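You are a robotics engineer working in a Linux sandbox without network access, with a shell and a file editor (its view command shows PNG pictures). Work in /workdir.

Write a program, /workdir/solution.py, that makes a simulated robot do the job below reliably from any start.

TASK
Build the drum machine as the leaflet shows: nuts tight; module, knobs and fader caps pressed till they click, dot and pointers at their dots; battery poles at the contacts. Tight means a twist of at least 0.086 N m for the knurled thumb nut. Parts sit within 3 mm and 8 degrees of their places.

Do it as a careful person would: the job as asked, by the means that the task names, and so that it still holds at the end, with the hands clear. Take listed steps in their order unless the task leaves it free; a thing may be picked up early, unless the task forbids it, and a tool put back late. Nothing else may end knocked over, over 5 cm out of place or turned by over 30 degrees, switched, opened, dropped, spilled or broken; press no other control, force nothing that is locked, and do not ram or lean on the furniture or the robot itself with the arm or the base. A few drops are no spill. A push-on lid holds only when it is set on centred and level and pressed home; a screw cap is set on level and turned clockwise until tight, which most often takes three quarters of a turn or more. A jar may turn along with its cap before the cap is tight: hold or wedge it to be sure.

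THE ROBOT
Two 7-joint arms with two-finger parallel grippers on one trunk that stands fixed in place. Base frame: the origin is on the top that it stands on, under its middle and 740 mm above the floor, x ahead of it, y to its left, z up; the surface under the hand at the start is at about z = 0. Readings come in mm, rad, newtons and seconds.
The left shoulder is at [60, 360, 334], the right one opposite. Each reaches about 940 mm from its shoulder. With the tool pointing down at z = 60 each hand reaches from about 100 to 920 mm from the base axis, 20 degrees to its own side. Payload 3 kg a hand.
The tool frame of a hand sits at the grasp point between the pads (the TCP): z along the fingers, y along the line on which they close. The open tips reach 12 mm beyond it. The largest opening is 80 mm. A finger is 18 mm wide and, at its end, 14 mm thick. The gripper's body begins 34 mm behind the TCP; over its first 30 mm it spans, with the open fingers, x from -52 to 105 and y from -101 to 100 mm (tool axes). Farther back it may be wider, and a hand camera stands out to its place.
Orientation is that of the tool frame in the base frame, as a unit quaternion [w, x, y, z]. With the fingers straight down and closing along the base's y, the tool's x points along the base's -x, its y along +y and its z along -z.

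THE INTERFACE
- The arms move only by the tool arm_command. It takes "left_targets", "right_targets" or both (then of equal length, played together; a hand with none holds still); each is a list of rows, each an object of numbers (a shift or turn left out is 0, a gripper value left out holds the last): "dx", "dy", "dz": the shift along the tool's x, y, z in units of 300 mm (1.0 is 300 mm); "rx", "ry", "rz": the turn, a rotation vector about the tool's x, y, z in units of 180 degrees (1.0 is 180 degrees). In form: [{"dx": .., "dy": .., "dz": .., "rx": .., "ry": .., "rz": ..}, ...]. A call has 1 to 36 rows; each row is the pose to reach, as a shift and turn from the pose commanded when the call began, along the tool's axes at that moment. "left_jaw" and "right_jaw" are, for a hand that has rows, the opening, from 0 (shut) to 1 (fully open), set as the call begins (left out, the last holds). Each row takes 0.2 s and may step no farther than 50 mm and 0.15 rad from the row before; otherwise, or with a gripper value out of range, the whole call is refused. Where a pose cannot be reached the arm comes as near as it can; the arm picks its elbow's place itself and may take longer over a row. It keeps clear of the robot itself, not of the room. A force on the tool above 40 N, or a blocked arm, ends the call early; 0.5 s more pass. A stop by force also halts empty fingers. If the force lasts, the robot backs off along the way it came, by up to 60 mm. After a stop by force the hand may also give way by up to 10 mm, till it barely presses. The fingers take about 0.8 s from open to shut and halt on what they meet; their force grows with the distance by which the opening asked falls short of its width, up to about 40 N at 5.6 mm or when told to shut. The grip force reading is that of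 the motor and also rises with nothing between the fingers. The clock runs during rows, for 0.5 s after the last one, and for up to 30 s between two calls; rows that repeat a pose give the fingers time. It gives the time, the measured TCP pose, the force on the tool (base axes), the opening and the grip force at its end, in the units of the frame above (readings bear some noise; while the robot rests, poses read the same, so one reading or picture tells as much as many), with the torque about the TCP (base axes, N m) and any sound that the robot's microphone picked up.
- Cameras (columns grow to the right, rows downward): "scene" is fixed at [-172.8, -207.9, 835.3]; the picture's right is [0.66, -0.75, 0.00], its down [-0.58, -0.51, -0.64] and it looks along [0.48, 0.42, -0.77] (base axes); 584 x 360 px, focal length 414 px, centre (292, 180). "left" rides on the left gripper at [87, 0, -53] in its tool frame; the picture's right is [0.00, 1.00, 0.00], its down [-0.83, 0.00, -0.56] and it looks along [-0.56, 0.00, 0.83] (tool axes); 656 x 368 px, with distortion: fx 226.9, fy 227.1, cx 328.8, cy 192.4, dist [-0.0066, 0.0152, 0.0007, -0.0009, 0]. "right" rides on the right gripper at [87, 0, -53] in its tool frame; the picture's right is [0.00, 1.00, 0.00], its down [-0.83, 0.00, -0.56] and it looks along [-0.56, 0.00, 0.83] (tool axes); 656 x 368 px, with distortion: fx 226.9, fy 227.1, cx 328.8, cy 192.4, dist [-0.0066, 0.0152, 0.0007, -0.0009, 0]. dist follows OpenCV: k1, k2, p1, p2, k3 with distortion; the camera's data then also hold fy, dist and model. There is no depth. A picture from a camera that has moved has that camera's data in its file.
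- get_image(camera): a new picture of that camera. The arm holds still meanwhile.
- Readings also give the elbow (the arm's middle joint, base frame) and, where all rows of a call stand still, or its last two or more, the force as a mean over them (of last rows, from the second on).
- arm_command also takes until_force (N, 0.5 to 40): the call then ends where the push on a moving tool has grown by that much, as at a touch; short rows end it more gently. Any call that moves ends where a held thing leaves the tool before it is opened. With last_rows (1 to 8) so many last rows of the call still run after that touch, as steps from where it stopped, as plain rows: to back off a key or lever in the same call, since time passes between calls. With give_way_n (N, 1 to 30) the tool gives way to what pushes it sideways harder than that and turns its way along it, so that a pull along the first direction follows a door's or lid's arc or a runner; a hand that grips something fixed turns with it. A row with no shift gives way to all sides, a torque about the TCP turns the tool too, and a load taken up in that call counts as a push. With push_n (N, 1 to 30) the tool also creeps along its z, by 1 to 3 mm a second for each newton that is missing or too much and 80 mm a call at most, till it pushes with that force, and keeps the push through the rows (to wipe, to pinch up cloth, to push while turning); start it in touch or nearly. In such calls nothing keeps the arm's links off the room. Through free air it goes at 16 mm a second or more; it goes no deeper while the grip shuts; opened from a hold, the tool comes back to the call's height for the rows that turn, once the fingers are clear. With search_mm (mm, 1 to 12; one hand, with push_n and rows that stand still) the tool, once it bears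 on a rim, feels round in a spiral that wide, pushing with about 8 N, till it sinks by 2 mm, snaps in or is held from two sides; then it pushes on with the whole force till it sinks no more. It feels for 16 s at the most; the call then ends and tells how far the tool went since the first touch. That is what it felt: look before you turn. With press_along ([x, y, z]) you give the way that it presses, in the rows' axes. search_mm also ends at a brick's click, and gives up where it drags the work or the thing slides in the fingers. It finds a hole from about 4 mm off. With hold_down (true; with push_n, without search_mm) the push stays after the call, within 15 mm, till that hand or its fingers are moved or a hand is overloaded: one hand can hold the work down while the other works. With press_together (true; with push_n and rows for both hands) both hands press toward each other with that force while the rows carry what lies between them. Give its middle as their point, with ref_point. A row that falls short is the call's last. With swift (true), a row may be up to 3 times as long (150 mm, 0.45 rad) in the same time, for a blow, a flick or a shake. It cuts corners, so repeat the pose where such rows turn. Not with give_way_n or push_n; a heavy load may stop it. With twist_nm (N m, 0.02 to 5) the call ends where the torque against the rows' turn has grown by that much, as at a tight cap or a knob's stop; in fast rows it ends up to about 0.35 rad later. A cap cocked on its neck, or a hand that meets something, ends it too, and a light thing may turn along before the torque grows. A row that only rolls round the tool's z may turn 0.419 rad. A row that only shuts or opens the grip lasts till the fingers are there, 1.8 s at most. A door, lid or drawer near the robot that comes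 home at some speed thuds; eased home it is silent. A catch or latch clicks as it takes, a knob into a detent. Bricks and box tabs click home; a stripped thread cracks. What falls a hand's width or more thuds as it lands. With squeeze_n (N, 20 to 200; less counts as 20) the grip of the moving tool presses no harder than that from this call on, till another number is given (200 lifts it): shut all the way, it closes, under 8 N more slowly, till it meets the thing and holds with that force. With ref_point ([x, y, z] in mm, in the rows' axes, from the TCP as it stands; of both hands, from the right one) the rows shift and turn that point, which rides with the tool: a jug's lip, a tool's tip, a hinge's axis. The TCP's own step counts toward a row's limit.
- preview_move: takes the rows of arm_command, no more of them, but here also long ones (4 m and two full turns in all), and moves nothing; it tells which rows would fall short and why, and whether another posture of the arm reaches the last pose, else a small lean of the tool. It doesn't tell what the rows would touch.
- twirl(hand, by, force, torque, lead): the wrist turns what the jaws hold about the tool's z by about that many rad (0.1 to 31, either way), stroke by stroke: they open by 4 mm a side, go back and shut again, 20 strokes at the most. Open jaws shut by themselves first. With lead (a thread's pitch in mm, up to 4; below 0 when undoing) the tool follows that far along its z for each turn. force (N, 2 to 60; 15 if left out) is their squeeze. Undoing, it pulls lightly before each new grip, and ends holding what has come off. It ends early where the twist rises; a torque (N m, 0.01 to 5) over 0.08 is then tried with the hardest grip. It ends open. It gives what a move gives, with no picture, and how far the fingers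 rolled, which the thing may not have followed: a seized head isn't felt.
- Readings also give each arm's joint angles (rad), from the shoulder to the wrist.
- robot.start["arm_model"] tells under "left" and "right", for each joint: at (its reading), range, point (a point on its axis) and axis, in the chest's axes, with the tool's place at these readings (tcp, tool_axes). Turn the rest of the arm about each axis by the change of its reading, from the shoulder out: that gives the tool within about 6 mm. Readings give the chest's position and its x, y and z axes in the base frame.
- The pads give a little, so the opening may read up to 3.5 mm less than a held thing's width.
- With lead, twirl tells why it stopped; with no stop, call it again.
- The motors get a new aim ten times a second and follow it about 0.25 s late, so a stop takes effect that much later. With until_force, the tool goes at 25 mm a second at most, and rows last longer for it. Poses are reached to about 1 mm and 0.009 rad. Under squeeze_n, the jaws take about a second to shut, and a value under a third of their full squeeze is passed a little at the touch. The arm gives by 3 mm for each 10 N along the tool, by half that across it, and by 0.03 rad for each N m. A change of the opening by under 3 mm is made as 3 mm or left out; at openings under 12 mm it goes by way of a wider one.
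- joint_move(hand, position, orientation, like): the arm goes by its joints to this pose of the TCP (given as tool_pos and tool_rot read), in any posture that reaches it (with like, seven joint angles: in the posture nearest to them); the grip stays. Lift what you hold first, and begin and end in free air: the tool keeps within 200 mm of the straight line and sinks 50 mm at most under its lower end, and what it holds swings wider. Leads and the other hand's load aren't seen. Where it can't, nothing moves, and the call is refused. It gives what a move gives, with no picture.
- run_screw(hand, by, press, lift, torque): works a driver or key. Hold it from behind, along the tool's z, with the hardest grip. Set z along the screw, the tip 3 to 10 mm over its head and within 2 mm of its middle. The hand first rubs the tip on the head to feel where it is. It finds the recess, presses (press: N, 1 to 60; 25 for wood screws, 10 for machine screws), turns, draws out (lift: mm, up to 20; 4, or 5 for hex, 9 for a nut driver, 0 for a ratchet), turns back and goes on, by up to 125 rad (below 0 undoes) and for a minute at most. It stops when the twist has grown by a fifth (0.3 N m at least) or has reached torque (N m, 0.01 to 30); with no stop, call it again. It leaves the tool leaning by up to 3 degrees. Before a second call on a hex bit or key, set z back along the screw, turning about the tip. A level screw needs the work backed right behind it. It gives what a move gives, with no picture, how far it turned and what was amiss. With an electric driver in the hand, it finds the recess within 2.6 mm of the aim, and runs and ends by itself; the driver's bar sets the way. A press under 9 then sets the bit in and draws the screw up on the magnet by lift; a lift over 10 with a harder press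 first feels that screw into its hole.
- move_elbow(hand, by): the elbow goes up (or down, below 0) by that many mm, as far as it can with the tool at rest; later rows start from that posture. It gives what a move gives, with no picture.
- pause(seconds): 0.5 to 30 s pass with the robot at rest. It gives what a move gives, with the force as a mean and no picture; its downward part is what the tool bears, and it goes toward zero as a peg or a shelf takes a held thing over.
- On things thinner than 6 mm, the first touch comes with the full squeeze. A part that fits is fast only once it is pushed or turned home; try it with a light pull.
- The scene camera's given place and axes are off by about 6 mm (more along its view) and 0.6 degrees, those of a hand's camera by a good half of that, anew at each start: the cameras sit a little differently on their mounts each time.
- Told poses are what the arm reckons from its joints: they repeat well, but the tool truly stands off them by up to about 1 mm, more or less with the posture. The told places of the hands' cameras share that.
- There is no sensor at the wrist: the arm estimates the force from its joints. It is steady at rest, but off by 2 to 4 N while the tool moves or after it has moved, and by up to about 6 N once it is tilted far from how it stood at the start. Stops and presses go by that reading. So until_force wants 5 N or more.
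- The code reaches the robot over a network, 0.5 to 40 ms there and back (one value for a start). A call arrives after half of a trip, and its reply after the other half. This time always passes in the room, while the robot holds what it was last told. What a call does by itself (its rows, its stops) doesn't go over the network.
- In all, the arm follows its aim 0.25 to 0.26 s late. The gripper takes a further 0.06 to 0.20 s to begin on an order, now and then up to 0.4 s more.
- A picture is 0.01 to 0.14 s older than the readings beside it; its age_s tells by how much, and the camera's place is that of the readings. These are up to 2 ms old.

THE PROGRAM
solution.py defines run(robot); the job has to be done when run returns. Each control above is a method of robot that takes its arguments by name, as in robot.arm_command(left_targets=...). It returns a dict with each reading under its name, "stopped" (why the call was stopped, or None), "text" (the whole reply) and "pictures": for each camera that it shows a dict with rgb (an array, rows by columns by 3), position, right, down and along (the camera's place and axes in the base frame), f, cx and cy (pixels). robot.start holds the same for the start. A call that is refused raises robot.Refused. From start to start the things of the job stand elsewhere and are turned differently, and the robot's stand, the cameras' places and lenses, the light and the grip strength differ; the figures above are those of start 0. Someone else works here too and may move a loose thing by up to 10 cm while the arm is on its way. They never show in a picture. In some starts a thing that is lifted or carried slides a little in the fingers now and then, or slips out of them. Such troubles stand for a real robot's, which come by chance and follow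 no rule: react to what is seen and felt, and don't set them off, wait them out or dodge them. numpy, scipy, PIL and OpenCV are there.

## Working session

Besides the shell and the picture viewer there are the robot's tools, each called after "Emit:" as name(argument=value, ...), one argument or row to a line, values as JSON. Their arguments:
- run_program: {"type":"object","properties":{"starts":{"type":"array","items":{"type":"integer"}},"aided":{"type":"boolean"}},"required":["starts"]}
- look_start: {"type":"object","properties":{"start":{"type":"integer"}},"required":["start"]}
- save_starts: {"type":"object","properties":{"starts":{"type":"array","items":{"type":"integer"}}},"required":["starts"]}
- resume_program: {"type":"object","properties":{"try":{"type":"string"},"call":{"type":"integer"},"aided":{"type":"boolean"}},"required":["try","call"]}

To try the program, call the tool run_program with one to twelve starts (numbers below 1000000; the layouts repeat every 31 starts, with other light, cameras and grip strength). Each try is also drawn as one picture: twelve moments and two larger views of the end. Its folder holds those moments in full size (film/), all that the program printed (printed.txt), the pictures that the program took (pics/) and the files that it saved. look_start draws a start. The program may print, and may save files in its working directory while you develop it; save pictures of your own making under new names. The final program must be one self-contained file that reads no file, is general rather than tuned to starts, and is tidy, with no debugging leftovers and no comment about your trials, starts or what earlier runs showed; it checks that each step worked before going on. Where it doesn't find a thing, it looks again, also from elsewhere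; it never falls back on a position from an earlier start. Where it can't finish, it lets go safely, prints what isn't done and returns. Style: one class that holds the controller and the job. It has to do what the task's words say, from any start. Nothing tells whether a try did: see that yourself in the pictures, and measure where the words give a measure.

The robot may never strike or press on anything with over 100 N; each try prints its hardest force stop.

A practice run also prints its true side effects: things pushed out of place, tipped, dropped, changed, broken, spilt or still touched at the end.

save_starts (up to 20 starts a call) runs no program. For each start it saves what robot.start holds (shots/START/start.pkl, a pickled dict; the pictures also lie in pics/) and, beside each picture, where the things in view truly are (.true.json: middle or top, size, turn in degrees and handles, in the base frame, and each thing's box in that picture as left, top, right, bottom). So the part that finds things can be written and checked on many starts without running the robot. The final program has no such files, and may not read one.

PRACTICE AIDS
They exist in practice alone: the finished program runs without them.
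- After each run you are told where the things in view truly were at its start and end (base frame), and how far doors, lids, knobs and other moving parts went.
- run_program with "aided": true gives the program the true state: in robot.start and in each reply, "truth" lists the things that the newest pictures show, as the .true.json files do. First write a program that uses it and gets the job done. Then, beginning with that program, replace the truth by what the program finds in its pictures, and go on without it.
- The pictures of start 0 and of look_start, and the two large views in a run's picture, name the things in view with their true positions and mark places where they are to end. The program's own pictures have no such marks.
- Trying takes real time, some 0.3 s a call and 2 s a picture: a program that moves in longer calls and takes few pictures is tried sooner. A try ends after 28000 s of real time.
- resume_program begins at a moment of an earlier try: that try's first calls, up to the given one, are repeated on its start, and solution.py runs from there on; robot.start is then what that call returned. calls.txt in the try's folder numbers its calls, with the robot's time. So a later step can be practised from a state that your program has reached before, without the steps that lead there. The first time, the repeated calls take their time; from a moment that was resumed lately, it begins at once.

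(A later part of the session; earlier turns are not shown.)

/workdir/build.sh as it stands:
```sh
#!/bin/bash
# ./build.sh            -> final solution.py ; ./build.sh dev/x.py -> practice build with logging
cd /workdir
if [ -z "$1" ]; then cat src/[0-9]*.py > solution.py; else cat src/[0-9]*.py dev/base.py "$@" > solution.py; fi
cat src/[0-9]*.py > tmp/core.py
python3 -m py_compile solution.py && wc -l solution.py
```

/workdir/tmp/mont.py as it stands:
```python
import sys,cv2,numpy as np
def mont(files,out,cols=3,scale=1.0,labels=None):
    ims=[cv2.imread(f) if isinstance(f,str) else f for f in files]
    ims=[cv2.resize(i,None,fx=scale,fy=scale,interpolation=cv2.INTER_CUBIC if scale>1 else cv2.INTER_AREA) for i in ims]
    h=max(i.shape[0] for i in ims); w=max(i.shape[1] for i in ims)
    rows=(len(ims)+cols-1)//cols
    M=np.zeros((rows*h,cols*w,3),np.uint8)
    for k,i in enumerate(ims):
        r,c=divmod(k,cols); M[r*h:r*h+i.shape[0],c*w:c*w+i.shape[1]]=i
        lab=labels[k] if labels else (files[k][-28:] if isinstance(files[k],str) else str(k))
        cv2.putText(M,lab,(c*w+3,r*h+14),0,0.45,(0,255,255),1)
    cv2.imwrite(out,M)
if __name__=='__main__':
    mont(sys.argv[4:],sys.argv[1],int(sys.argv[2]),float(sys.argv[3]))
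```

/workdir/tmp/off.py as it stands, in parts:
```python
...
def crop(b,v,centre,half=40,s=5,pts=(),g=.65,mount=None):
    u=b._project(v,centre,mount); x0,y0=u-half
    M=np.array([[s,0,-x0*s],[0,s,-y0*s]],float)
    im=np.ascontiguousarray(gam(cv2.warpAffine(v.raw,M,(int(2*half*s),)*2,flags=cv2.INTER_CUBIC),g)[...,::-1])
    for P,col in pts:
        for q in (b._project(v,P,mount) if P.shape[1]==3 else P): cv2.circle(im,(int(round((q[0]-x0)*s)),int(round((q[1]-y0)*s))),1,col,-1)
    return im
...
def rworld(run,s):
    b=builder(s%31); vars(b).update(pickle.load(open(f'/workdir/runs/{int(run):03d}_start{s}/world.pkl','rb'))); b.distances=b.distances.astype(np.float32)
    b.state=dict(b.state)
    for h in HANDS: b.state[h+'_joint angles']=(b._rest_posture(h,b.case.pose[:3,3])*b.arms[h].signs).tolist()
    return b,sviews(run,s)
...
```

```bash
cd /workdir && cat src/48_find.py src/50_survey.py
```

```text
    # ------------------------------------------------------------------ finding things

    def _tint(self, view):
        """Adds to a view how its pixels differ from the table: in red, in blue and in brightness.

        The three are logarithms, and the first two, taken against green, give hue and saturation.
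        """
        if hasattr(view, "tint"):
            return view
        logs = np.log(view.rgb + 6)
        tint = np.dstack([logs[..., 0] - logs[..., 1], logs[..., 2] - logs[..., 1], logs.mean(2)])
        if view.camera not in self.table_tint:
            counts, reds, blues = np.histogram2d(tint[..., 0].ravel(), tint[..., 1].ravel(), 40,
                                                 [(-0.35, 0.02), (-0.6, -0.1)])
            red, blue = np.unravel_index(ndimage.gaussian_filter(counts, 1.5).argmax(), counts.shape)
            like = np.hypot(tint[..., 0] - reds[red], tint[..., 1] - blues[blue]) < 0.07
            self.table_tint[view.camera] = np.median(tint[like], 0)
        view.tint = tint = tint - self.table_tint[view.camera]
        view.fingers = self._finger_mask(view)
        like = np.hypot(tint[..., 0], tint[..., 1]) < 0.09
        if like.mean() > 0.1:
            tint[..., 2] -= np.median(tint[like, 2])
        cast = np.minimum(tint[..., :2] @ SHADOW_CAST, -0.24 * tint[..., 2]).clip(0, 0.3)
        tint[..., :2] -= cast[..., None] * SHADOW_CAST
        view.saturation = np.hypot(tint[..., 0], tint[..., 1])
        view.hue = np.degrees(np.arctan2(tint[..., 1], tint[..., 0]))
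        view.table = (view.saturation < 0.09) & (np.abs(tint[..., 2] + 0.3) < 0.95) & ~view.fingers
        view.table = cv2.medianBlur(view.table.astype(np.uint8), 3) > 0
        return view

    def _coloured(self, view, colour):
        if colour == "black":
            grey = (view.saturation < 0.3) & ~view.table & ~view.fingers
            return ndimage.binary_dilation(grey & (view.tint[..., 2] < -0.2), iterations=3, mask=grey)
        low, high, least = COLOURS[colour]
        mask = ((view.hue - low) % 360 < high - low) & (view.saturation > least) & ~view.fingers
        if colour == "cream":
            return mask & (view.saturation < 0.35) & (view.tint[..., 2] > 0.1)
        return mask & ~self._coloured(view, "red") if colour == "orange" else mask

    def _blobs(self, view, colour, shown=True, filled=0.6):
        """The patches of a colour, each with its convex outline and the share of table around it."""
        size = int(np.clip(2 * view.focal[0] / view.centre[2], 1, 4))
        kernel = cv2.getStructuringElement(cv2.MORPH_ELLIPSE, (2 * size + 1,) * 2)
        mask = cv2.morphologyEx((self._coloured(view, colour) & shown).astype(np.uint8), cv2.MORPH_CLOSE, kernel)
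        mask = cv2.morphologyEx(mask, cv2.MORPH_OPEN, cv2.getStructuringElement(cv2.MORPH_CROSS, (3, 3)))
        for contour in cv2.findContours(mask, cv2.RETR_LIST, cv2.CHAIN_APPROX_SIMPLE)[0]:
            hull = cv2.convexHull(contour)[:, 0].astype(np.float32)
            area = cv2.contourArea(hull)
            if area > 14 and -cv2.contourArea(contour, oriented=True) > filled * area:
                moments = cv2.moments(hull)
                middle = np.array([moments["m10"], moments["m01"]]) / moments["m00"]
                rim = self._along(np.c_[hull - middle, np.zeros(len(hull))], 2.0)[:, :2]
                rim += rim / np.linalg.norm(rim, axis=1, keepdims=True) * (2.5 + size)
                free = self._lookup(view.table, middle + rim, False).mean()
                yield SimpleNamespace(hull=hull, area=area, middle=middle, free=free)

    def _match(self, view, blob, kind, level=0.0):
        """The pose in which a part that stands at some level covers a patch best, and how well."""
        corners = self._corners(*SOLIDS[kind])
        inside = corners.mean(0)
        place = self._backproject(view, blob.middle, level + inside[2])
        best = 0.0, None
        for yaw in range(0, SYMMETRY[kind] or 1, 6):
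            pose = self._pose(yaw=yaw)
            pose[:3, 3] = place - pose[:3, :3] @ inside
            hull = cv2.convexHull(self._project(view, self._apply(pose, corners)).astype(np.float32))
            area = cv2.contourArea(hull)
            if not 0.35 < blob.area / max(area, 1) < 2.2:
                break
            common = cv2.intersectConvexConvex(hull, blob.hull)[0]
            best = max(best, (common / (area + blob.area - common), pose), key=lambda pair: pair[0])
        return best

    def _sightings(self, view, sorts=STOCK):
        """The small parts that a view shows on the table."""
        self._tint(view)
        held = self.held.get(view.camera)
        load = self._hulls(held.thing.kind, view.tool @ held.pose) if held else []
        covered = self._paint(view, self._hulls("case", self.case.pose, BULK) + load)
        found = []
        for colour in sorted({colour for _, colour in sorts}):
            for blob in self._blobs(view, colour):
                if self._lookup(covered, blob.middle, False):
                    continue
                for kind in [kind for kind, own in sorts if own == colour and blob.free > 0.3]:
                    cover, pose = self._match(view, blob, kind)
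                    if cover > 0.45:
                        found.append(SimpleNamespace(kind=kind, colour=colour, pose=pose, view=view,
                                                     score=cover * min(1.0, 0.3 + blob.free)))
        return found

    def _parts_in(self, views, sorts=STOCK):
        """The small parts that several views agree on, the surest first."""
        sightings = sorted((seen for view in views for seen in self._sightings(view, sorts)),
                           key=lambda seen: -seen.score)
        parts = []
        while sightings:
            part = sightings[0]
            same = [seen for seen in sightings if self._sort(seen) == self._sort(part) and self._apart(seen, part) < 16]
            sightings = [seen for seen in sightings if not any(seen is other for other in same)]
            weights = [seen.score * (seen.view.centre[2] / np.linalg.norm(seen.view.centre - seen.pose[:3, 3])) ** 4
                       for seen in same]
            place = np.average([seen.pose[:3, 3] for seen in same], 0, weights)
            part = self._thing(*self._sort(part), same[np.argmax(weights)].pose.copy(), sum(seen.score for seen in same))
            part.pose[:3, 3] = place
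            for view in views:
                pixel = self._project(view, place + [0, 0, 8])
                if not any(seen.view is view for seen in same) and not self._lookup(view.fingers, pixel, True):
                    part.score -= 0.6 if self._lookup(view.table, pixel, False) else 0.2
            parts.append(part)
        kept = []
        for part in sorted(parts, key=lambda part: -part.score - (part.kind == "battery")):
            if part.score > 0.3 and all(self._distance(other, part.pose[:3, 3]) > 6 for other in kept):
                kept.append(part)
        return kept

    @staticmethod
    def _thing(kind, colour, pose, score=1.0):
        """A thing of the kit.

        doubts counts the close looks that did not bear it out. It is astray if it does not stand
        upright on the table, and axis is what it was last tipped about.
        """
        return SimpleNamespace(kind=kind, colour=colour, pose=pose, score=score, measured=False, doubts=0,
                               astray=False, axis=np.zeros(3))

    @staticmethod
    def _sort(part):
        return part.kind, part.colour

    @staticmethod
    def _apart(one, other):
        return np.linalg.norm(one.pose[:2, 3] - other.pose[:2, 3])

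    def _grid(self, height):
        """The middles of the map's cells, at a height."""
        cells = np.moveaxis(np.indices(MAP_SHAPE), 0, -1) * MAP_CELL + MAP_CORNER
        return np.dstack([cells, np.full(MAP_SHAPE, height)])

    def _rectangles(self, views, length, width, height, count):
        """The poses in which a rectangle at some height best fills a gap in the table that views show."""
        grid = self._grid(height)
        pixels = [self._project(self._tint(view), grid) for view in views]
        table = np.sum([self._lookup(view.table, at, False) for view, at in zip(views, pixels)], 0)
        seen = np.sum([~self._lookup(view.fingers, at, True) for view, at in zip(views, pixels)], 0)
        filled = np.maximum((seen - 3 * table) / np.maximum(seen, 1), -1).astype(np.float32)
        around = np.moveaxis(np.indices((71, 71)) - 35, 0, -1) * MAP_CELL
        yaws = np.arange(0, 180, 3)
        scores = []
        for yaw in yaws:
            out = (np.abs(around @ self._pose(yaw=yaw)[:2, :2]) - [length / 2, width / 2]).max(2)
            kernel = np.where(out < -20, 0.15, np.clip(-out / 5, -1, 1) * (out < 15)).astype(np.float32)
            scores.append(cv2.filter2D(filled, -1, kernel / np.abs(kernel).sum()))
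        best = np.max(scores, 0)
        peaks = np.argwhere((best == ndimage.maximum_filter(best, 9)) & (best > 0.3))
        peaks = sorted(map(tuple, peaks), key=lambda cell: -best[cell])[:count]
        return [self._pose(*grid[cell][:2], 0.0, yaws[np.argmax(scores, 0)[cell]]) for cell in peaks]

    def _find_large(self, kind, views):
        """The empty case or the loose plate: the best fit among the gaps of its size, or None."""
        length, width, height = (234.0, 186.0, 30.0) if kind == "case" else (208.0, 180.0, 3.0)
        fits = []
        for guess in self._rectangles(views, length, width, height, 6):
            showing = sorted(views, key=lambda view: -self._showing(view, guess))[:2]
            for view in showing:
                shots = self._case_shots(view) if kind == "case" else self._part_shots(view, kind)
                fits += [self._fit(shots, guess @ self._pose(yaw=yaw), ON_TABLE, (7, 5, 3, 2, 2)) for yaw in (0, 180)]
        best = max(fits, key=lambda fit: fit.share * fit.matched, default=None)
        return self._thing(kind, "cream", best.pose, best.share) if best and best.share > 0.55 else None

    def _showing(self, view, pose):
        """How much of a large thing a view shows, and how squarely."""
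        points = self._apply(pose, [(x, y, 20) for x in range(-100, 101, 40) for y in range(-80, 81, 40)])
        shown = ~self._lookup(self._tint(view).fingers, self._project(view, points), True)
        return shown.mean() ** 2 * view.centre[2] / np.linalg.norm(view.centre - pose[:3, 3])

    def _carve(self, views):
        """Takes out of the map all that lies on or above the lines of sight to the bare table."""
        for view in views:
            patches = ndimage.label(ndimage.binary_erosion(self._tint(view).table, np.ones((3, 3))))[0]
            bare = (patches > 0) & (np.bincount(patches.ravel())[patches] > 2500)
            cells = np.argwhere(self.solid)
            points = np.c_[cells[:, 1:] * MAP_CELL + MAP_CORNER, MAP_LEVELS[cells[:, 0]]]
            passed = self._lookup(bare, self._project(view, points), False) & (points[:, 2] < view.centre[2] - 30)
            self.solid[tuple(cells[passed].T)] = False
            self.solid = np.logical_and.accumulate(self.solid)
        ground = self._grid(0.0)
        depths = np.flatnonzero((~self.solid[0]).sum(1) >= 12)
        self.wall = max(self.wall, ground[depths.max(initial=0), 0, 0])
        own = ground[..., 0] < 60
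        for arm in self.arms.values():
            own |= np.linalg.norm(ground[..., :2] - arm.shoulder[:2], axis=2) < 100
        self.solid[:, own | (np.linalg.norm(ground, axis=2) < 90)] = False
        self._unmap(self._things())
        self._slope_leaflets(ground[..., 0])
        self._unmap([])

    def _unmap(self, things):
        """Takes things of the kit out of the map, and works out the distances to what is left in it."""
        ground = self._grid(0.0)
        for thing in things:
            small = thing.kind in SYMMETRY
            covered = self._distance(thing, ground) < (14 if small else 22)
            footprint = self._distance(thing, ground + [0, 0, 8]) < 3
            patches = ndimage.label(self.solid[0])[0]
            own = np.isin(patches, patches[footprint]) & self.solid[0]
            if small and (self._distance(thing, ground[own]) < 25).all():
                covered &= ~self.solid[0]
                covered |= own
            elif small and self.solid[MAP_LEVELS == 30][0][covered].sum() > footprint.sum():
                covered &= ~self.solid[MAP_LEVELS == 70][0]
            self.solid[:, covered] = False
        for level, solid in zip(self.distances, self.solid):
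            level[:] = (cv2.distanceTransform((~solid).astype(np.uint8), cv2.DIST_L2, 5) - 0.5) * MAP_CELL

    def _mapped(self, part):
        """The height of what the map holds at a part's place."""
        row, column = np.clip(np.round((part.pose[:2, 3] - MAP_CORNER) / MAP_CELL).astype(int), 0, np.array(MAP_SHAPE) - 1)
        return MAP_LEVELS[self.solid[:, row, column]].max(initial=0)

    def _slope_leaflets(self, depth):
        """Cuts the map back to the leaning faces of the leaflets, known by their long, straight feet."""
        before_wall = self.solid[0, depth[:, 0] < self.wall - 45]
        fronts = depth[np.maximum(len(before_wall) - np.logical_and.accumulate(before_wall[::-1]).sum(0), 0), 0]
        places, counts = np.unique(fronts[(fronts > 300) & (fronts < self.wall - 100)], return_counts=True)
        if counts.max(initial=0) > 20:
            foot = places[counts.argmax()]
            along = ndimage.binary_closing(np.abs(fronts - foot) <= 15, np.ones(12))
            along = ndimage.binary_opening(along, np.ones(30))
            face = (depth - foot + 5) / np.tan(np.radians(LEAFLET_LEAN))
            self.solid[(MAP_LEVELS[:, None, None] > np.maximum(face - 5, 0)) & (depth > foot - 16) & along] = False
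    # ------------------------------------------------------------------ survey

    def _rise(self):
        """Takes both hands from where they start to a height that clears all that stands about."""
        for hand in HANDS:
            x, _, z = self.aim[hand][:3, 3]
            self._line(hand, self._shifted(self.aim[hand], x=min(0, 590 - x), z=max(0, 370 - z)), rest=0)

    def _take_over(self, hand, point):
        """Gets the other arm out of the way of work at a point."""
        self._park(self._other(hand), point)

    def _survey(self):
        """Maps the room, finds the kit and calibrates both cameras."""
        self._rise()
        views = []
        for hand in HANDS:
            self._take_over(hand, np.array([320.0, 60.0]))
            views += filter(None, [self._look(hand, x, y) for x, y in SURVEY_SPOTS[hand]])
        self.case = self._find_large("case", views)
        if not self.case:
            raise self.Trouble("the case is not to be seen")
        self._carve(views)
        for hand in reversed(HANDS):
            self._calibrate(hand, [view for view in views if view.camera == hand])
        self.loose = list(filter(None, [self._find_large("plate", views)]))
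        for part in self._parts_in(views):
            if sum(self._sort(part) == self._sort(other) for other in self.loose) < STOCK[self._sort(part)]:
                self.loose.append(part)
        self.solid[:] = True
        self._carve(views)

    def _calibrate(self, hand, views):
        """Finds how a hand's camera sits on its mount, from several sides of the empty case.

        The board is found in each picture by itself first; then one mount has to explain them all.
        """
        def misses(values):
            placed = self._apply(self._twisted(self.case.pose, values[:3] @ ON_TABLE), points)
            return np.concatenate([values[3:] * np.repeat([0.1, 1.0], 3)]
                                  + [(self._project(view, placed, values[3:]) - pixels).ravel() for view, pixels in seen])

        views = [view for view in views if self._showing(view, self.case.pose) > 0.4] + self._circle([hand], self.case.pose, 3)
        shots = [self._case_shots(view)[0] for view in views]
        ways = list(zip(np.eye(3), (range(-14, 15, 2), range(-14, 15, 2), (-6, 0, 6))))
        fits = [self._fit([shot], self._hunt([shot], self.case.pose, ways), np.eye(6), (5, 3, 2, 2), stiffness=0.1)
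                for shot in shots]
        points = self._board_edges()[::8, :3]
        seen = [(view, self._project(view, self._apply(fit.pose, points))) for view, fit in zip(views, fits) if fit.share > 0.65]
        rough = least_squares(misses, np.zeros(9), loss="soft_l1").x
        fit = self._fit(shots, self._twisted(self.case.pose, rough[:3] @ ON_TABLE), ON_TABLE, (3, 2, 2), rough[3:])
        if len(seen) < 3 or fit.share < 0.65:
            raise self.Trouble(f"the {hand} camera's pictures of the case do not agree")
        self.case.pose, self.mount[hand] = fit.pose, fit.mount

    def _circle(self, hands, pose, count):
        """Close pictures of a place on the table, from sides that lie far apart."""
        goals = []
        for hand, yaw, (x, y) in product(hands, range(0, 360, 45), [(0, 0), (70, 0), (-70, 0), (0, 70), (0, -70)]):
            goal = self._reach(hand, [pose @ self._down(x, y, 115, yaw)], near=self._joints(hand),
                               other_joints=self._rest_posture(self._other(hand), pose[:3, 3]))
            if goal:
                goal.cost += np.hypot(x, y) / 100 + 2 * (hand in self.parked) + max(SWING_GAP - goal.gap, 0) / 4
                goals.append(goal)
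        views = []
        for _ in range(min(count + 3, len(goals))):
            goal, *goals = sorted(goals, key=lambda goal: goal.cost)
            with suppress(self.Trouble):
                views.append(self._view_from(goal))
            if len(views) == count:
                break
            for other in goals:
                other.cost += 1.5 * (1 + goal.pose[:3, 0] @ other.pose[:3, 0]) ** 2 + 2 * (other.hand != goal.hand)
        if not views:
            raise self.Trouble("no camera can get close enough")
        return views

    def _view_from(self, goal):
        """Takes a hand to a goal and gives its camera's picture from there, once it is at rest."""
        self._take_over(goal.hand, goal.pose[:3, 3])
        self._travel(goal)
        self._play(goal.hand, [self.aim[goal.hand]])
        return self._snap(goal.hand)
```

```bash
cd /workdir && cat tmp/off.py tmp/ed.py tmp/t83.py tmp/t80.py; cat dev/xlib.py | head -60; cat lg.sh dg.sh sm.sh
```

```text
import sys,pickle,numpy as np,cv2
sys.path.insert(0,'/workdir/tmp')
from types import SimpleNamespace as NS
from core import *
from mont import mont
np.set_printoptions(precision=2, suppress=True, linewidth=220)
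def builder(start=5,cls=DrumMachineBuilder):
    st=pickle.load(open(f'/workdir/shots/{start}/start.pkl','rb'))
    return cls(NS(start=st))
def blur(v):
    w=NS(**vars(v)); w.raw=v.rgb; w.rgb=cv2.GaussianBlur(v.rgb.astype(np.float32),(0,0),.6); w.light=cv2.GaussianBlur((v.rgb.astype(np.float32)/255)**2.2,(0,0),.6); return w
def views(run):
    import glob
    d=glob.glob(f'/workdir/runs/{int(run):03d}_*')[0]
    return [blur(v) for v in pickle.load(open(d+'/pics.pkl','rb'))]
def oldview(p):
    T=np.eye(4); T[:3,3],T[:3,:3]=p[p['cam']+'_pose']
    return blur(NS(camera=p['cam'],rgb=p['rgb'],centre=np.array(p['position'],float),axes=np.stack([p['right'],p['down'],p['along']],1),focal=np.array([p['f'],p.get('fy',p['f'])]),middle=np.array([p['cx'],p['cy']]),dist=np.array(p.get('dist',np.zeros(5))),tool=T,width=p[p['cam']+'_w'],tag=p['tag']))
def gam(im,g=0.65): return (255*(np.clip(im,0,255)/255.)**g).astype(np.uint8)
def crop(b,v,centre,half=40,s=5,pts=(),g=.65,mount=None):
    u=b._project(v,centre,mount); x0,y0=u-half
    M=np.array([[s,0,-x0*s],[0,s,-y0*s]],float)
    im=np.ascontiguousarray(gam(cv2.warpAffine(v.raw,M,(int(2*half*s),)*2,flags=cv2.INTER_CUBIC),g)[...,::-1])
    for P,col in pts:
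        for q in (b._project(v,P,mount) if P.shape[1]==3 else P): cv2.circle(im,(int(round((q[0]-x0)*s)),int(round((q[1]-y0)*s))),1,col,-1)
    return im
def ortho(b,v,pose,box,s=4,z=0,g=.65):
    x0,x1,y0,y1=box
    X,Y=np.meshgrid(x0+(np.arange(int((x1-x0)*s))+.5)/s,y1-(np.arange(int((y1-y0)*s))+.5)/s)
    uv=b._project(v,b._apply(pose,np.stack([X,Y,np.full_like(X,z)],-1))).astype(np.float32)
    return np.ascontiguousarray(gam(cv2.remap(v.raw,uv[...,0],uv[...,1],cv2.INTER_CUBIC),g)[...,::-1])
def sh(b,p): return f"{p[:3,3]} y{b._yaw(p):.2f} t{np.degrees(np.arccos(min(1,abs(p[2,2])))):.1f}"
def sviews(run,s):
    return [blur(v) for v in pickle.load(open(f'/workdir/runs/{int(run):03d}_start{s}/pics.pkl','rb'))]
import glob
def world(s):
    d=sorted(glob.glob(f'/workdir/runs/0[23][07-9]_start{s}/world.pkl'))[-1]
    b=builder(s); vars(b).update(pickle.load(open(d,'rb'))); b.distances=b.distances.astype(np.float32)
    V=[blur(v) for v in pickle.load(open(d.replace('world','pics'),'rb'))]
    b.state=dict(b.state)
    for h in HANDS: b.state[h+'_joint angles']=(b._rest_posture(h,b.case.pose[:3,3])*b.arms[h].signs).tolist()
    return b,V
import os
_world=world
def world(s,fresh=False):
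    b,V=_world(s); f=f'/workdir/tmp/map{s}.pkl'
    if fresh or not os.path.exists(f):
        b.solid[:]=True; b._carve(V[:-4]); pickle.dump((np.packbits(b.solid),b.distances.astype(np.float16)),open(f,'wb'))
    so,d=pickle.load(open(f,'rb')); b.solid=np.unpackbits(so)[:b.solid.size].reshape(b.solid.shape)>0; b.distances=d.astype(np.float32)
    return b,V

import json,re
class Lazy:
    def __init__(s,d):
        s.files=sorted([f for f in glob.glob(d+'/pics/*.png') if not os.path.basename(f).startswith('000')],key=lambda f:int(os.path.basename(f).split('_')[0]))
        if os.path.exists(d+'/meta.pkl'): s.meta=pickle.load(open(d+'/meta.pkl','rb'))
        else:
            s.meta=[]; w={'l':80.,'r':80.}; case=pickle.load(open(d+'/world.pkl','rb'))['case'].pose
            for l in open(d+'/log.txt'):
                m=re.match(r' +#\d+ \S+ ([lr]) \{.* w([-\d.]+) g',l)
                if m: w[m[1]]=float(m[2])
                m=re.match(r' +#\d+ pic (\d+) (\w+) (.*)',l)
                if m:
                    p=json.load(open(s.files[int(m[1])][:-3]+'json')); ax=np.stack([p['right'],p['down'],p['along']],1)
                    T=np.eye(4); T[:3,:3]=ax@np.array([[0,1,0],[-.829,0,-.559],[-.559,0,.829]]); T[:3,3]=p['position']-T[:3,:3]@CAMERA
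                    s.meta.append(NS(camera=m[2],centre=np.array(p['position']),axes=ax,focal=np.array([p['f'],p['fy']]),middle=np.array([p['cx'],p['cy']]),dist=np.array(p['dist'],float),tool=T,width=w[m[2][0]],tag=m[3],index=int(m[1]),case=case,loose=[],done=0,truth=None))
    def __len__(s): return len(s.meta)
    def __getitem__(s,i):
        if isinstance(i,slice): return [s[k] for k in range(*i.indices(len(s)))]
        v=NS(**vars(s.meta[i])); v.rgb=cv2.imread(s.files[s.meta[i].index])[...,::-1].copy(); return blur(v)
_sviews=sviews
def sviews(run,s):
    d=f'/workdir/runs/{int(run):03d}_start{s}'
    return _sviews(run,s) if int(run)<36 else Lazy(d)
def rworld(run,s):
    b=builder(s%31); vars(b).update(pickle.load(open(f'/workdir/runs/{int(run):03d}_start{s}/world.pkl','rb'))); b.distances=b.distances.astype(np.float32)
    b.state=dict(b.state)
    for h in HANDS: b.state[h+'_joint angles']=(b._rest_posture(h,b.case.pose[:3,3])*b.arms[h].signs).tolist()
    return b,sviews(run,s)
_world2=world
def world(s,fresh=False):
    """the newest survey of a layout"""
    ds=[d for d in sorted(glob.glob('/workdir/runs/*_start*/world.pkl')) if int(d.split('/')[-2].split('start')[1])%31==s and int(d.split('/')[-2][:3])>=36]
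    if not ds: return _world2(s,fresh)
    r,st=ds[-1].split('/')[-2].split('_start'); b,V=rworld(r,int(st)); b.runid=(r,st)
    return b,V[:16]
def resurvey(s,fresh=False):
    """a layout's survey worked out anew from its pictures (cached)"""
    b,V=world(s); f=f'/workdir/tmp/re{s}.pkl'
    if fresh or not os.path.exists(f):
        W=[v for v in V if v.tag=='survey' and v.centre[2]>400][:12]
        b.loose=[b._thing('plate','cream',p.pose) for p in b.loose if p.kind=='plate']
        for p in b._parts_in(W):
            if sum(b._sort(p)==b._sort(o) for o in b.loose)<STOCK[b._sort(p)]: b.loose.append(p)
        b.solid[:]=True; b._carve(W); pickle.dump((b.loose,np.packbits(b.solid),b.distances.astype(np.float16)),open(f,'wb'))
    b.loose,so,d=pickle.load(open(f,'rb')); b.solid=np.unpackbits(so)[:b.solid.size].reshape(b.solid.shape)>0; b.distances=d.astype(np.float32)
    return b,V
def sub(f,a,b,n=1):
    f='/workdir/'+f; s=open(f).read(); assert a in s,(f,a); open(f,'w').write(s.replace(a,b,n))
def func(f,name,new):
    """replaces a whole method"""
    import re
    f='/workdir/'+f; s=open(f).read()
    m=re.search(r'(    @\w+\n)?    def '+name+r'\(.*?(?=\n\n    (def |@|# ---)|\n*\Z)',s,re.S); assert m,(f,name)
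    open(f,'w').write(s[:m.start()]+new.strip('\n')+s[m.end():])

def drop(f,name):
    import re
    f='/workdir/'+f; s=open(f).read()
    m=re.search(r'\n\n(    @\w+\n)?    def '+name+r'\(.*?(?=\n\n    (def |@|# ---)|\n*\Z)',s,re.S); assert m,(f,name)
    open(f,'w').write(s[:m.start()]+s[m.end():])
from off import *
import re
vec=lambda s:np.array(list(map(float,re.search(r'\[([^\]]*)\]',s)[1].split())))
def cases(kind,runs=('040','041')):
    for f in sorted(sum((glob.glob(f'/workdir/runs/{r}_start*/log.txt') for r in runs),[])):
        r,s=f.split('/')[-2].split('_start'); L=open(f).read().split('\n')
        if s=='78': continue
        b,V=rworld(r,int(s))
        for i,l in enumerate(L):
            m=re.match(r'\s+#\d+ pic (\d+) (\w+) (\w+) (\w+)',l)
            if m and m[4]==kind and m[3] in('hover','grasp','seat','verify','regrip'):
                fits=[]; j=i+1
                while j<len(L) and not re.match(r'\s+#',L[j]):
                    if L[j].startswith('    fit'): fits.append(L[j])
                    j+=1
                fits=[x for x in fits if x.split()[1]=='2']
                if not fits: continue
                x=fits[-1] if m[3] in('verify','regrip') else fits[0]
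                v=V[int(m[1])]; b.mount[v.camera]=v.mount
                yield b,v,f'{s}:{m[1]} {m[3]}',b._pose(*vec(x),float(re.search(r' y(\S+)',x)[1])),float(x.split()[-1])
if __name__=='__main__':
  for b,v,name,pose,share in cases('battery'):
    out=[]
    for sh_ in b._part_shots(v,'battery'):
        E=sh_[2](pose); h=b._edge_hits(v,sh_[1],pose,E,3,sh_[3],None)
        P=b._apply(pose,E[:,:3]); N=np.c_[E[:,4],-E[:,3],0*E[:,0]]@pose[:3,:3].T
        p0=b._project(v,P); sc=((b._project(v,P+N)-p0)*h.out).sum(1); d=((h.pixels-p0)*h.out).sum(1)/sc
        sg=1 if len(out)==0 else -1
        row=''
        for nm,n in (('+x',(1,0)),('-x',(-1,0)),('+y',(0,1)),('-y',(0,-1))):
            k=(np.c_[E[:,4],-E[:,3]]@n*sg>.9)&h.good
            row+=f" {nm} {sg*np.median(d[k]):5.1f}({k.sum():2d})" if k.sum()>3 else f" {nm}    -     "
        out.append(row)
    cam=b._apply(np.linalg.inv(pose),v.centre)
    print(f'{name:16s}',f'cam{cam[0]:4.0f},{cam[1]:3.0f}',share,'rim',out[0],'| band',out[1])
from off import *
# t80.py RUN s:i@kind,x,y,z,yaw ... crops with the model drawn
run=int(sys.argv[1]); ims=[]
for a in sys.argv[2:]:
    a,c=a.split('@'); kind,*c=c.split(','); c=list(map(float,c)); s,i=map(int,a.split(':')); b,V=rworld(run,s); v=V[i]
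    pose=b._pose(*c); P=b._apply(pose,np.vstack([b._along(b._ring(l,w,x,y,t),3)[:,:3] for l,w,f,t,x,y,_ in SOLIDS[kind]]))
    pts=[(P,(0,255,0))]
    if kind in MARKS: pts.append((b._apply(pose,b._along(b._ring(*MARKS[kind].shape),3)[:,:3]),(255,255,0)))
    d=np.linalg.norm(v.centre-pose[:3,3]); half=227*42/d
    im=crop(b,v,pose[:3,3]+[0,0,10],half=half,s=200/half,g=.7,pts=pts)[:396,:396]; cv2.putText(im,f'{s}:{i} {v.tag}',(3,14),0,.45,(255,255,255)); ims.append(im)
n=min(4,len(ims)); ims+= [np.zeros_like(ims[0])]*(-len(ims)%n)
cv2.imwrite('/workdir/tmp/a.png',np.vstack([np.hstack(ims[i:i+n]) for i in range(0,len(ims),n)]))


PL = np.eye(6)[[0, 1, 5]]
XY = np.eye(6)[[0, 1]]


class X(Dev):
    def go(self, hand, pose):
        qs = self._solve(hand, pose)
        cost = self._strain(hand, qs) + 0.05 * np.abs(qs - self._joints(hand)).sum(1)
        return self._swing(hand, pose, qs[cost.argmin()])

    def true(self, name, k=0):
        t = [t for t in self.truth if name in t['name']][k]
        return self._pose(t['centre'][0], t['centre'][1], 0, t['yaw'])

    def logtruth(self, *names):
        for t in self.truth or []:
            if any(n in t['name'] for n in names):
                self.log('    TRUTH', t['name'], t['centre'], t['yaw'], t['tilt'], t['foot_top_z'])

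    def pic(self, hand, tag):
        self.tag = tag
        return self._snap(hand)

    def calib(self, hand, case, yaws):
        E = self._board_edges(); shots = []
        for yaw, z in yaws:
            self.go(hand, self._down(case[0, 3], case[1, 3], z, yaw))
            v = self.pic(hand, 'calib'); shots.append((v, v.rgb[..., 0].copy(), lambda p: E, self._finger_mask(v)))
        f = self._fit(shots, case, PL, [8, 6, 4, 3, 2, 2], np.zeros(6))
        self.mount[hand], self.case = f.mount, f.pose
        self.log('CAL', hand, self.show(f.pose), f.mount.tolist(), f.share)

    def fitpart(self, v, kind, pose, free=PL, reaches=(5, 3, 2)):
        g = self._fit([self._part_shot(v, kind)], pose, free, reaches)
        self.log('FIT', kind, self.show(g.pose), g.matched, round(g.share, 2))
        return g.pose

    def fitcase(self, v, hide=()):
        g = self._fit(self._case_shots(v, hide), self.case, PL, [4, 2, 2])
        self.log('FIT case', self.show(g.pose), g.matched, round(g.share, 2))
        return g.pose

    def known5(self):
        self.mount['left'] = np.array([2.3, 0.55, -3.6, -0.12, -0.08, 0.06]); self.mount['right'] = np.array([-2.06, 0.26, -2.13, 0.26, 0.27, -0.21]); self.case = self._pose(311.0, 30.2, 0, -90.15)

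    def grab(self, h, kind, p, width, tip, gyaw=0, free=PL, squeeze=None):
        p0 = p
        self.go(h, p @ self._down(0, 0, 120, gyaw))
        self._line(h, p @ self._down(0, 0, 55, gyaw), opening=min(80, width + 20))
        p = self.fitpart(self.pic(h, kind + ' hover'), kind, p, free)
        self._line(h, p @ self._down(0, 0, TIP + tip, gyaw))
        self.pic(h, kind + ' before grip')
        self._jaws(h, 0, **({'squeeze_n': squeeze} if squeeze else {}))
        v = self.pic(h, kind + ' gripped')
        held = np.linalg.inv(self._tool(h)) @ p; held[1, 3] = 0
        self._line(h, self._shifted(self.aim[h], z=80))
        if self.state[h + '_width'] < 2: raise self.Trouble('lost')
        self.pic(h, kind + ' lifted')
#!/bin/bash
# ./lg.sh RUN START : a run's log without joints/torques
d=$(ls -d /workdir/runs/$1_start${2:-*} | tail -1); echo $d
sed -E "s/ q\[[^]]*\]//; s/ T\[[^]]*\]//; s/'(left|right)_targets': /n/; s/'(left|right)_jaw'/jaw/; s/arm_c //; s/ r[0-9]+\.[0-9]//; s/; the commanded pose is now the measured one//g; s/'until_force'/uf/; s/ t0\.[0-4]//; s/ +/ /g; s/stopped: [^|]*//; s/\[ /[/g; s/the force on the tool changed by as much as was asked[^|]*/TOUCH /; s/ \(the readings are from after the stop\)//; s/ *stops so far: [^|]*//" $d/log.txt
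#!/bin/bash
# ./dg.sh RUN START : digest of a run
./lg.sh $1 $2 | awk 'f||/^STEP/{f=1;print}' | grep -v '^ #\|^ fit\|RELAY\|ALIGNED\|HOLD\|HELD\|MOVED\|HOVER\|TRUTH drum m\|^SEARCH' | sed -E 's/@.*//; s/cpu [0-9.]+$//; s/ astray//; s/real [0-9]+ call/c/' | cut -c1-${W:-130}
#!/bin/bash
# ./sm.sh RUN START.. : what went unusually in a run
r=$1; shift
for s in "$@"; do echo "== $s"; ./lg.sh $r $s | awk '/^STEP/{st=$2" "$3; if(st==last) next; last=st; n++; tm=$5} /TROUBLE|SLIP|RELAY|GONE|NEW|MOVED|REFUSED|Error|FOUND.*None|VERIFY.*BAD|out of reach|thud|crack|SEARCH/{print "["st"] "$0} /real time/{print "last step", st, tm, $0}' | cut -c1-${W:-170}; done
```

```bash
cd /workdir && ./build.sh && for s in 119 101; do ./lg.sh 041 $s | awk '/^STEP/{p=($3=="knob")} p' | grep -E 'STEP|pic |HOLD|HELD|POINTED|ONSEAT|TRUTH.*knob|TROUBLE|INSERTED|snap|REGRIP' | cut -c1-120; done
```

```text
2118 solution.py
STEP 13 knob black t1322 real 1978 call 690
 #693 pic 135 right hover knob
 #696 pic 136 right hover knob
 #699 pic 137 right grasp knob
 HELD [-0.34 0.2 16.35] y54.2
 #704 pic 138 right seat knob
 HOLD knob [-0.06 -0.1 0.02 -0.03 0. 6.29]
 INSERTED knob foot-rest 0.5 off [-0.07 0.15 1.78 -0.13 -0.08 0.16]
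 #709 pic 139 right point knob
 HOLD knob [0.01 0.01 0.09 -0. 0.01 2.75]
 POINTED [-54.12 67.97 41.87] y2.9
 #710 r {'push_n': 24, n10} -> [369.1 157.9 52.5] y-36.5 F[-7.3, -10.3, 23.5] w18.2 g27.8 t1350 heard: snap |
 #713 pic 140 right verify knob
 ONSEAT knob [-0.13 -0.18 0.04 0. -0. -0.94]
 TRUTH black pointer knob [369.0, 158.0, 49.0] -87.0 0 [40.0, 57.0]
STEP 14 knob teal t1353 real 2028 call 713
 #716 pic 141 right hover knob
 #719 pic 142 right hover knob
 #722 pic 143 right grasp knob
 HELD [-0.06 0.23 15.86] y48.8
 #726 pic 144 right seat knob
 HOLD knob [-0.06 -0.08 0.26 0. 0. -3.01]
 INSERTED knob foot-rest 0.7 off [-0.67 -0.15 1.97 0.66 -0.23 0.15]
 #735 pic 145 right point knob
 HOLD knob [-0.23 -0.36 -0.31 -0.02 -0.06 5.38]
 #737 pic 146 right point knob
 HOLD knob [0.11 0.14 0.11 0.01 0.03 -2.66]
 POINTED [-17.7 67.19 41.87] y-2.5 t0.6
 #738 r {'push_n': 24, n10} -> [372.2 121.9 52.4] y-38.1 t0.6 F[-3.6, -9.0, 21.3] w18.2 g28.0 t1390 heard: snap |
 #741 pic 147 right verify knob
 ONSEAT knob [-0.25 -0.32 0.07 -0. 0. -6.37]
 TRUTH teal pointer knob [372.0, 122.0, 49.0] -93.0 0 [40.0, 57.0]
STEP 15 knob black t1392 real 2098 call 741
 #744 pic 148 right hover knob
 #747 pic 149 right hover knob
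 #750 pic 150 right grasp knob
 HELD [0.95 0.02 17.15] y-127.9
 #755 pic 151 right seat knob
 HOLD knob [-0.82 -1.27 0.62 -0. 0. 1.14]
 INSERTED knob foot-rest 0.4 off [0.85 -0.7 1.73 0.33 -0.33 -0.06]
 #759 pic 152 right point knob
 HOLD knob [-0.06 -0.09 0.25 0. 0. -0.52]
 POINTED [18.78 68.82 41.97] y-0.6 t0.5
 #760 r {'push_n': 24, n10} -> [377.3 84.5 57.3] y146.0 F[-6.3, -9.2, 25.5] w18.2 g28.0 t1424 heard: snap |
 #763 pic 153 right verify knob
 ONSEAT knob [-0.04 -0.06 -0.07 0. -0. -1.99]
STEP 16 knob teal t1426 real 2161 call 763
 #766 pic 154 right hover knob
 #770 pic 155 right hover knob
 #773 pic 156 right grasp knob
 HELD [0.53 0.29 16.59] y-35.9
 #777 pic 157 right seat knob
 HOLD knob [0.73 -0.44 0.49 0.01 -0. -1.55]
 INSERTED knob foot-rest 0.2 off [0.33 0.62 1.54 -0.17 -0.16 0. ]
 #781 pic 158 right point knob
 HOLD knob [-0.24 0.14 0.01 0. -0. -0.72]
 POINTED [53.3 68.19 41.55] y-0.7
 #782 r {'push_n': 24, n10} -> [379.3 50.2 52.6] y-119.1 t0.5 F[-0.7, -5.0, 23.3] w18.2 g27.2 t1459 heard: snap |
 #785 pic 159 right verify knob
 ONSEAT knob [0.11 -0.06 0.09 -0. -0. 1.05]
STEP 13 knob black t936 real 1482 call 465
 #469 pic 86 left hover knob
 #472 pic 87 left hover knob
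 #475 pic 88 left grasp knob
 HELD [-0.06 -0.49 17.69] y34.7
 #480 pic 89 left seat knob
 HOLD knob [0.05 0.04 0.43 -0. -0. -0.75]
 INSERTED knob foot-rest 0.2 off [-0.03 -0.22 1.49 -0.17 0.12 -0.23]
 #485 pic 90 left point knob
 HOLD knob [0.15 0.1 0.1 0. 0. 1.28]
 POINTED [-53.83 68.08 41.59] y1.0
 #486 l {'push_n': 24, n10} -> [382.7 -33.7 57.3] y-56.1 F[-4.1, 8.7, 24.0] w18.2 g36.3 t965 heard: snap
 #489 pic 91 left verify knob
 ONSEAT knob [-0.14 -0.1 -0.03 -0. 0. 0.69]
 TRUTH black pointer knob [383.0, -34.0, 49.0] -92.0 0 [40.0, 57.0]
STEP 14 knob teal t967 real 1547 call 489
 #493 pic 92 left hover knob
 #496 pic 93 left hover knob
 #499 pic 94 left grasp knob
 HELD [-0.23 0.48 17.72] y128.4
 #504 pic 95 left seat knob
 HOLD knob [0.15 -0.2 0.25 0. -0. -3.11]
 INSERTED knob foot-rest 0.1 off [-0.12 -0.21 1.44 0.01 -0.1 0.04]
 #507 pic 96 left point knob
 HOLD knob [0.19 -0.22 -0.17 -0. -0. 1.11]
 POINTED [-17.57 68.11 41.27] y1.2
 #508 l {'push_n': 24, n10} -> [382.8 -69.3 57.6] y40.0 F[-6.9, 10.2, 24.4] w18.2 g36.3 t994 heard: snap
 #511 pic 97 left verify knob
 ONSEAT knob [0.03 -0.04 -0.04 -0.01 -0. 5.06]
 TRUTH teal pointer knob [382.0, -70.0, 49.0] -86.0 0 [40.0, 57.0]
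STEP 15 knob black t996 real 1599 call 511
 #515 pic 98 left hover knob
 #518 pic 99 left hover knob
 #521 pic 100 left grasp knob
 HELD [0.27 -0.33 17.03] y47.5
 #526 pic 101 left seat knob
 HOLD knob [-0.1 -0.11 0.03 0.01 0.01 -8.52]
 INSERTED knob foot-rest 0.1 off [-0.08 0.25 1.35 0.07 -0.02 0.13]
 #537 pic 102 left point knob
 HOLD knob [0.2 0.29 0.42 -0.01 -0.01 7.61]
 #539 pic 103 left point knob
 HOLD knob [-0.14 -0.15 -0.23 -0. -0. 0.94]
 POINTED [17.96 68.15 41.54] y0.8
 #540 l {'push_n': 24, n10} -> [381.3 -106. 57.2] y-42.7 F[-10.0, 9.7, 24.5] w18.2 g35.7 t1034 heard: snap
 #543 pic 104 left verify knob
 ONSEAT knob [-0.05 -0.06 0.19 0. -0. -3.32]
 TRUTH black pointer knob [381.0, -106.0, 49.0] -95.0 0 [40.0, 57.0]
STEP 16 knob teal t1036 real 1675 call 543
 #549 pic 105 right hover knob
 #552 pic 106 right hover knob
 #555 pic 107 right grasp knob
 HELD [-0.42 -2.02 16.93] y86.7 t12.1
 #559 pic 108 right setdown
 #566 pic 109 right hover knob
 #569 pic 110 right grasp knob
 HELD [0.56 0.93 16.05] y48.3
 #573 pic 111 right seat knob
 HOLD knob [0.04 0.04 -0.7 0. 0. 1.15]
 INSERTED knob foot-rest -0.0 off [0.19 -0.15 1.27 -0.05 0.1 -0.02]
 #576 pic 112 right point knob
 HOLD knob [0.28 0.29 0.06 -0.02 -0.01 -10.34]
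 #578 pic 113 right point knob
 HOLD knob [-0.05 -0.07 -0.13 -0. -0.01 -4.5 ]
 #580 pic 114 right point knob
 HOLD knob [0.01 0.02 0.06 -0.04 -0. 15.85]
TROUBLE attempt the knob does not turn to its dot @ ['_point', '_point']
STEP 16 knob teal t1096 real 1765 call 583
REGRIP
 #586 pic 115 right regrip knob
 ONSEAT knob [0.4 -0.29 0.89 0. 0.01 -7.98]
 #589 pic 116 right grasp knob
 HELD [0.11 0.37 16.57] y147.4
 #590 pic 117 right point knob
 HOLD knob [0.03 -0.03 -0.02 -0. -0. 2.35]
 #592 pic 118 right point knob
 HOLD knob [-0.04 0.03 0.07 -0. -0. 1.76]
 POINTED [54.47 68.03 41.35] y1.7
 #593 r {'push_n': 24, n10} -> [380.9 -140.6 54.8] y53.9 F[-3.5, -3.7, 22.4] w18.2 g36.1 t1107 heard: snap
 #596 pic 119 right verify knob
 ONSEAT knob [0.19 -0.14 -0.06 -0. -0. 0.24]
```

```bash
cd /workdir/tmp && cat > t90.py <<'E'
from off import *
ims=[]
for a in sys.argv[2:]:
    s,i=map(int,a.split(':')); b,V=rworld(int(sys.argv[1]),s); v=V[i]
    if v.held: c=(v.tool@v.held[1])[:3,3]+[0,0,12]
    else:
        print('no held'); c=v.tool[:3,3]
    im=crop(b,v,c,half=36,s=5.5,g=.7)[:396,:396]; cv2.putText(im,f'{s}:{i} {v.tag}',(3,14),0,.45,(255,255,255)); ims.append(im)
n=min(4,len(ims)); ims+= [np.zeros_like(ims[0])]*(-len(ims)%n)
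cv2.imwrite('/workdir/tmp/a.png',np.vstack([np.hstack(ims[i:i+n]) for i in range(0,len(ims),n)]))
E
python3 t90.py 41 101:111 101:112 101:113 101:114 119:138 119:144 119:145 119:146
```

```text
(no output)
```

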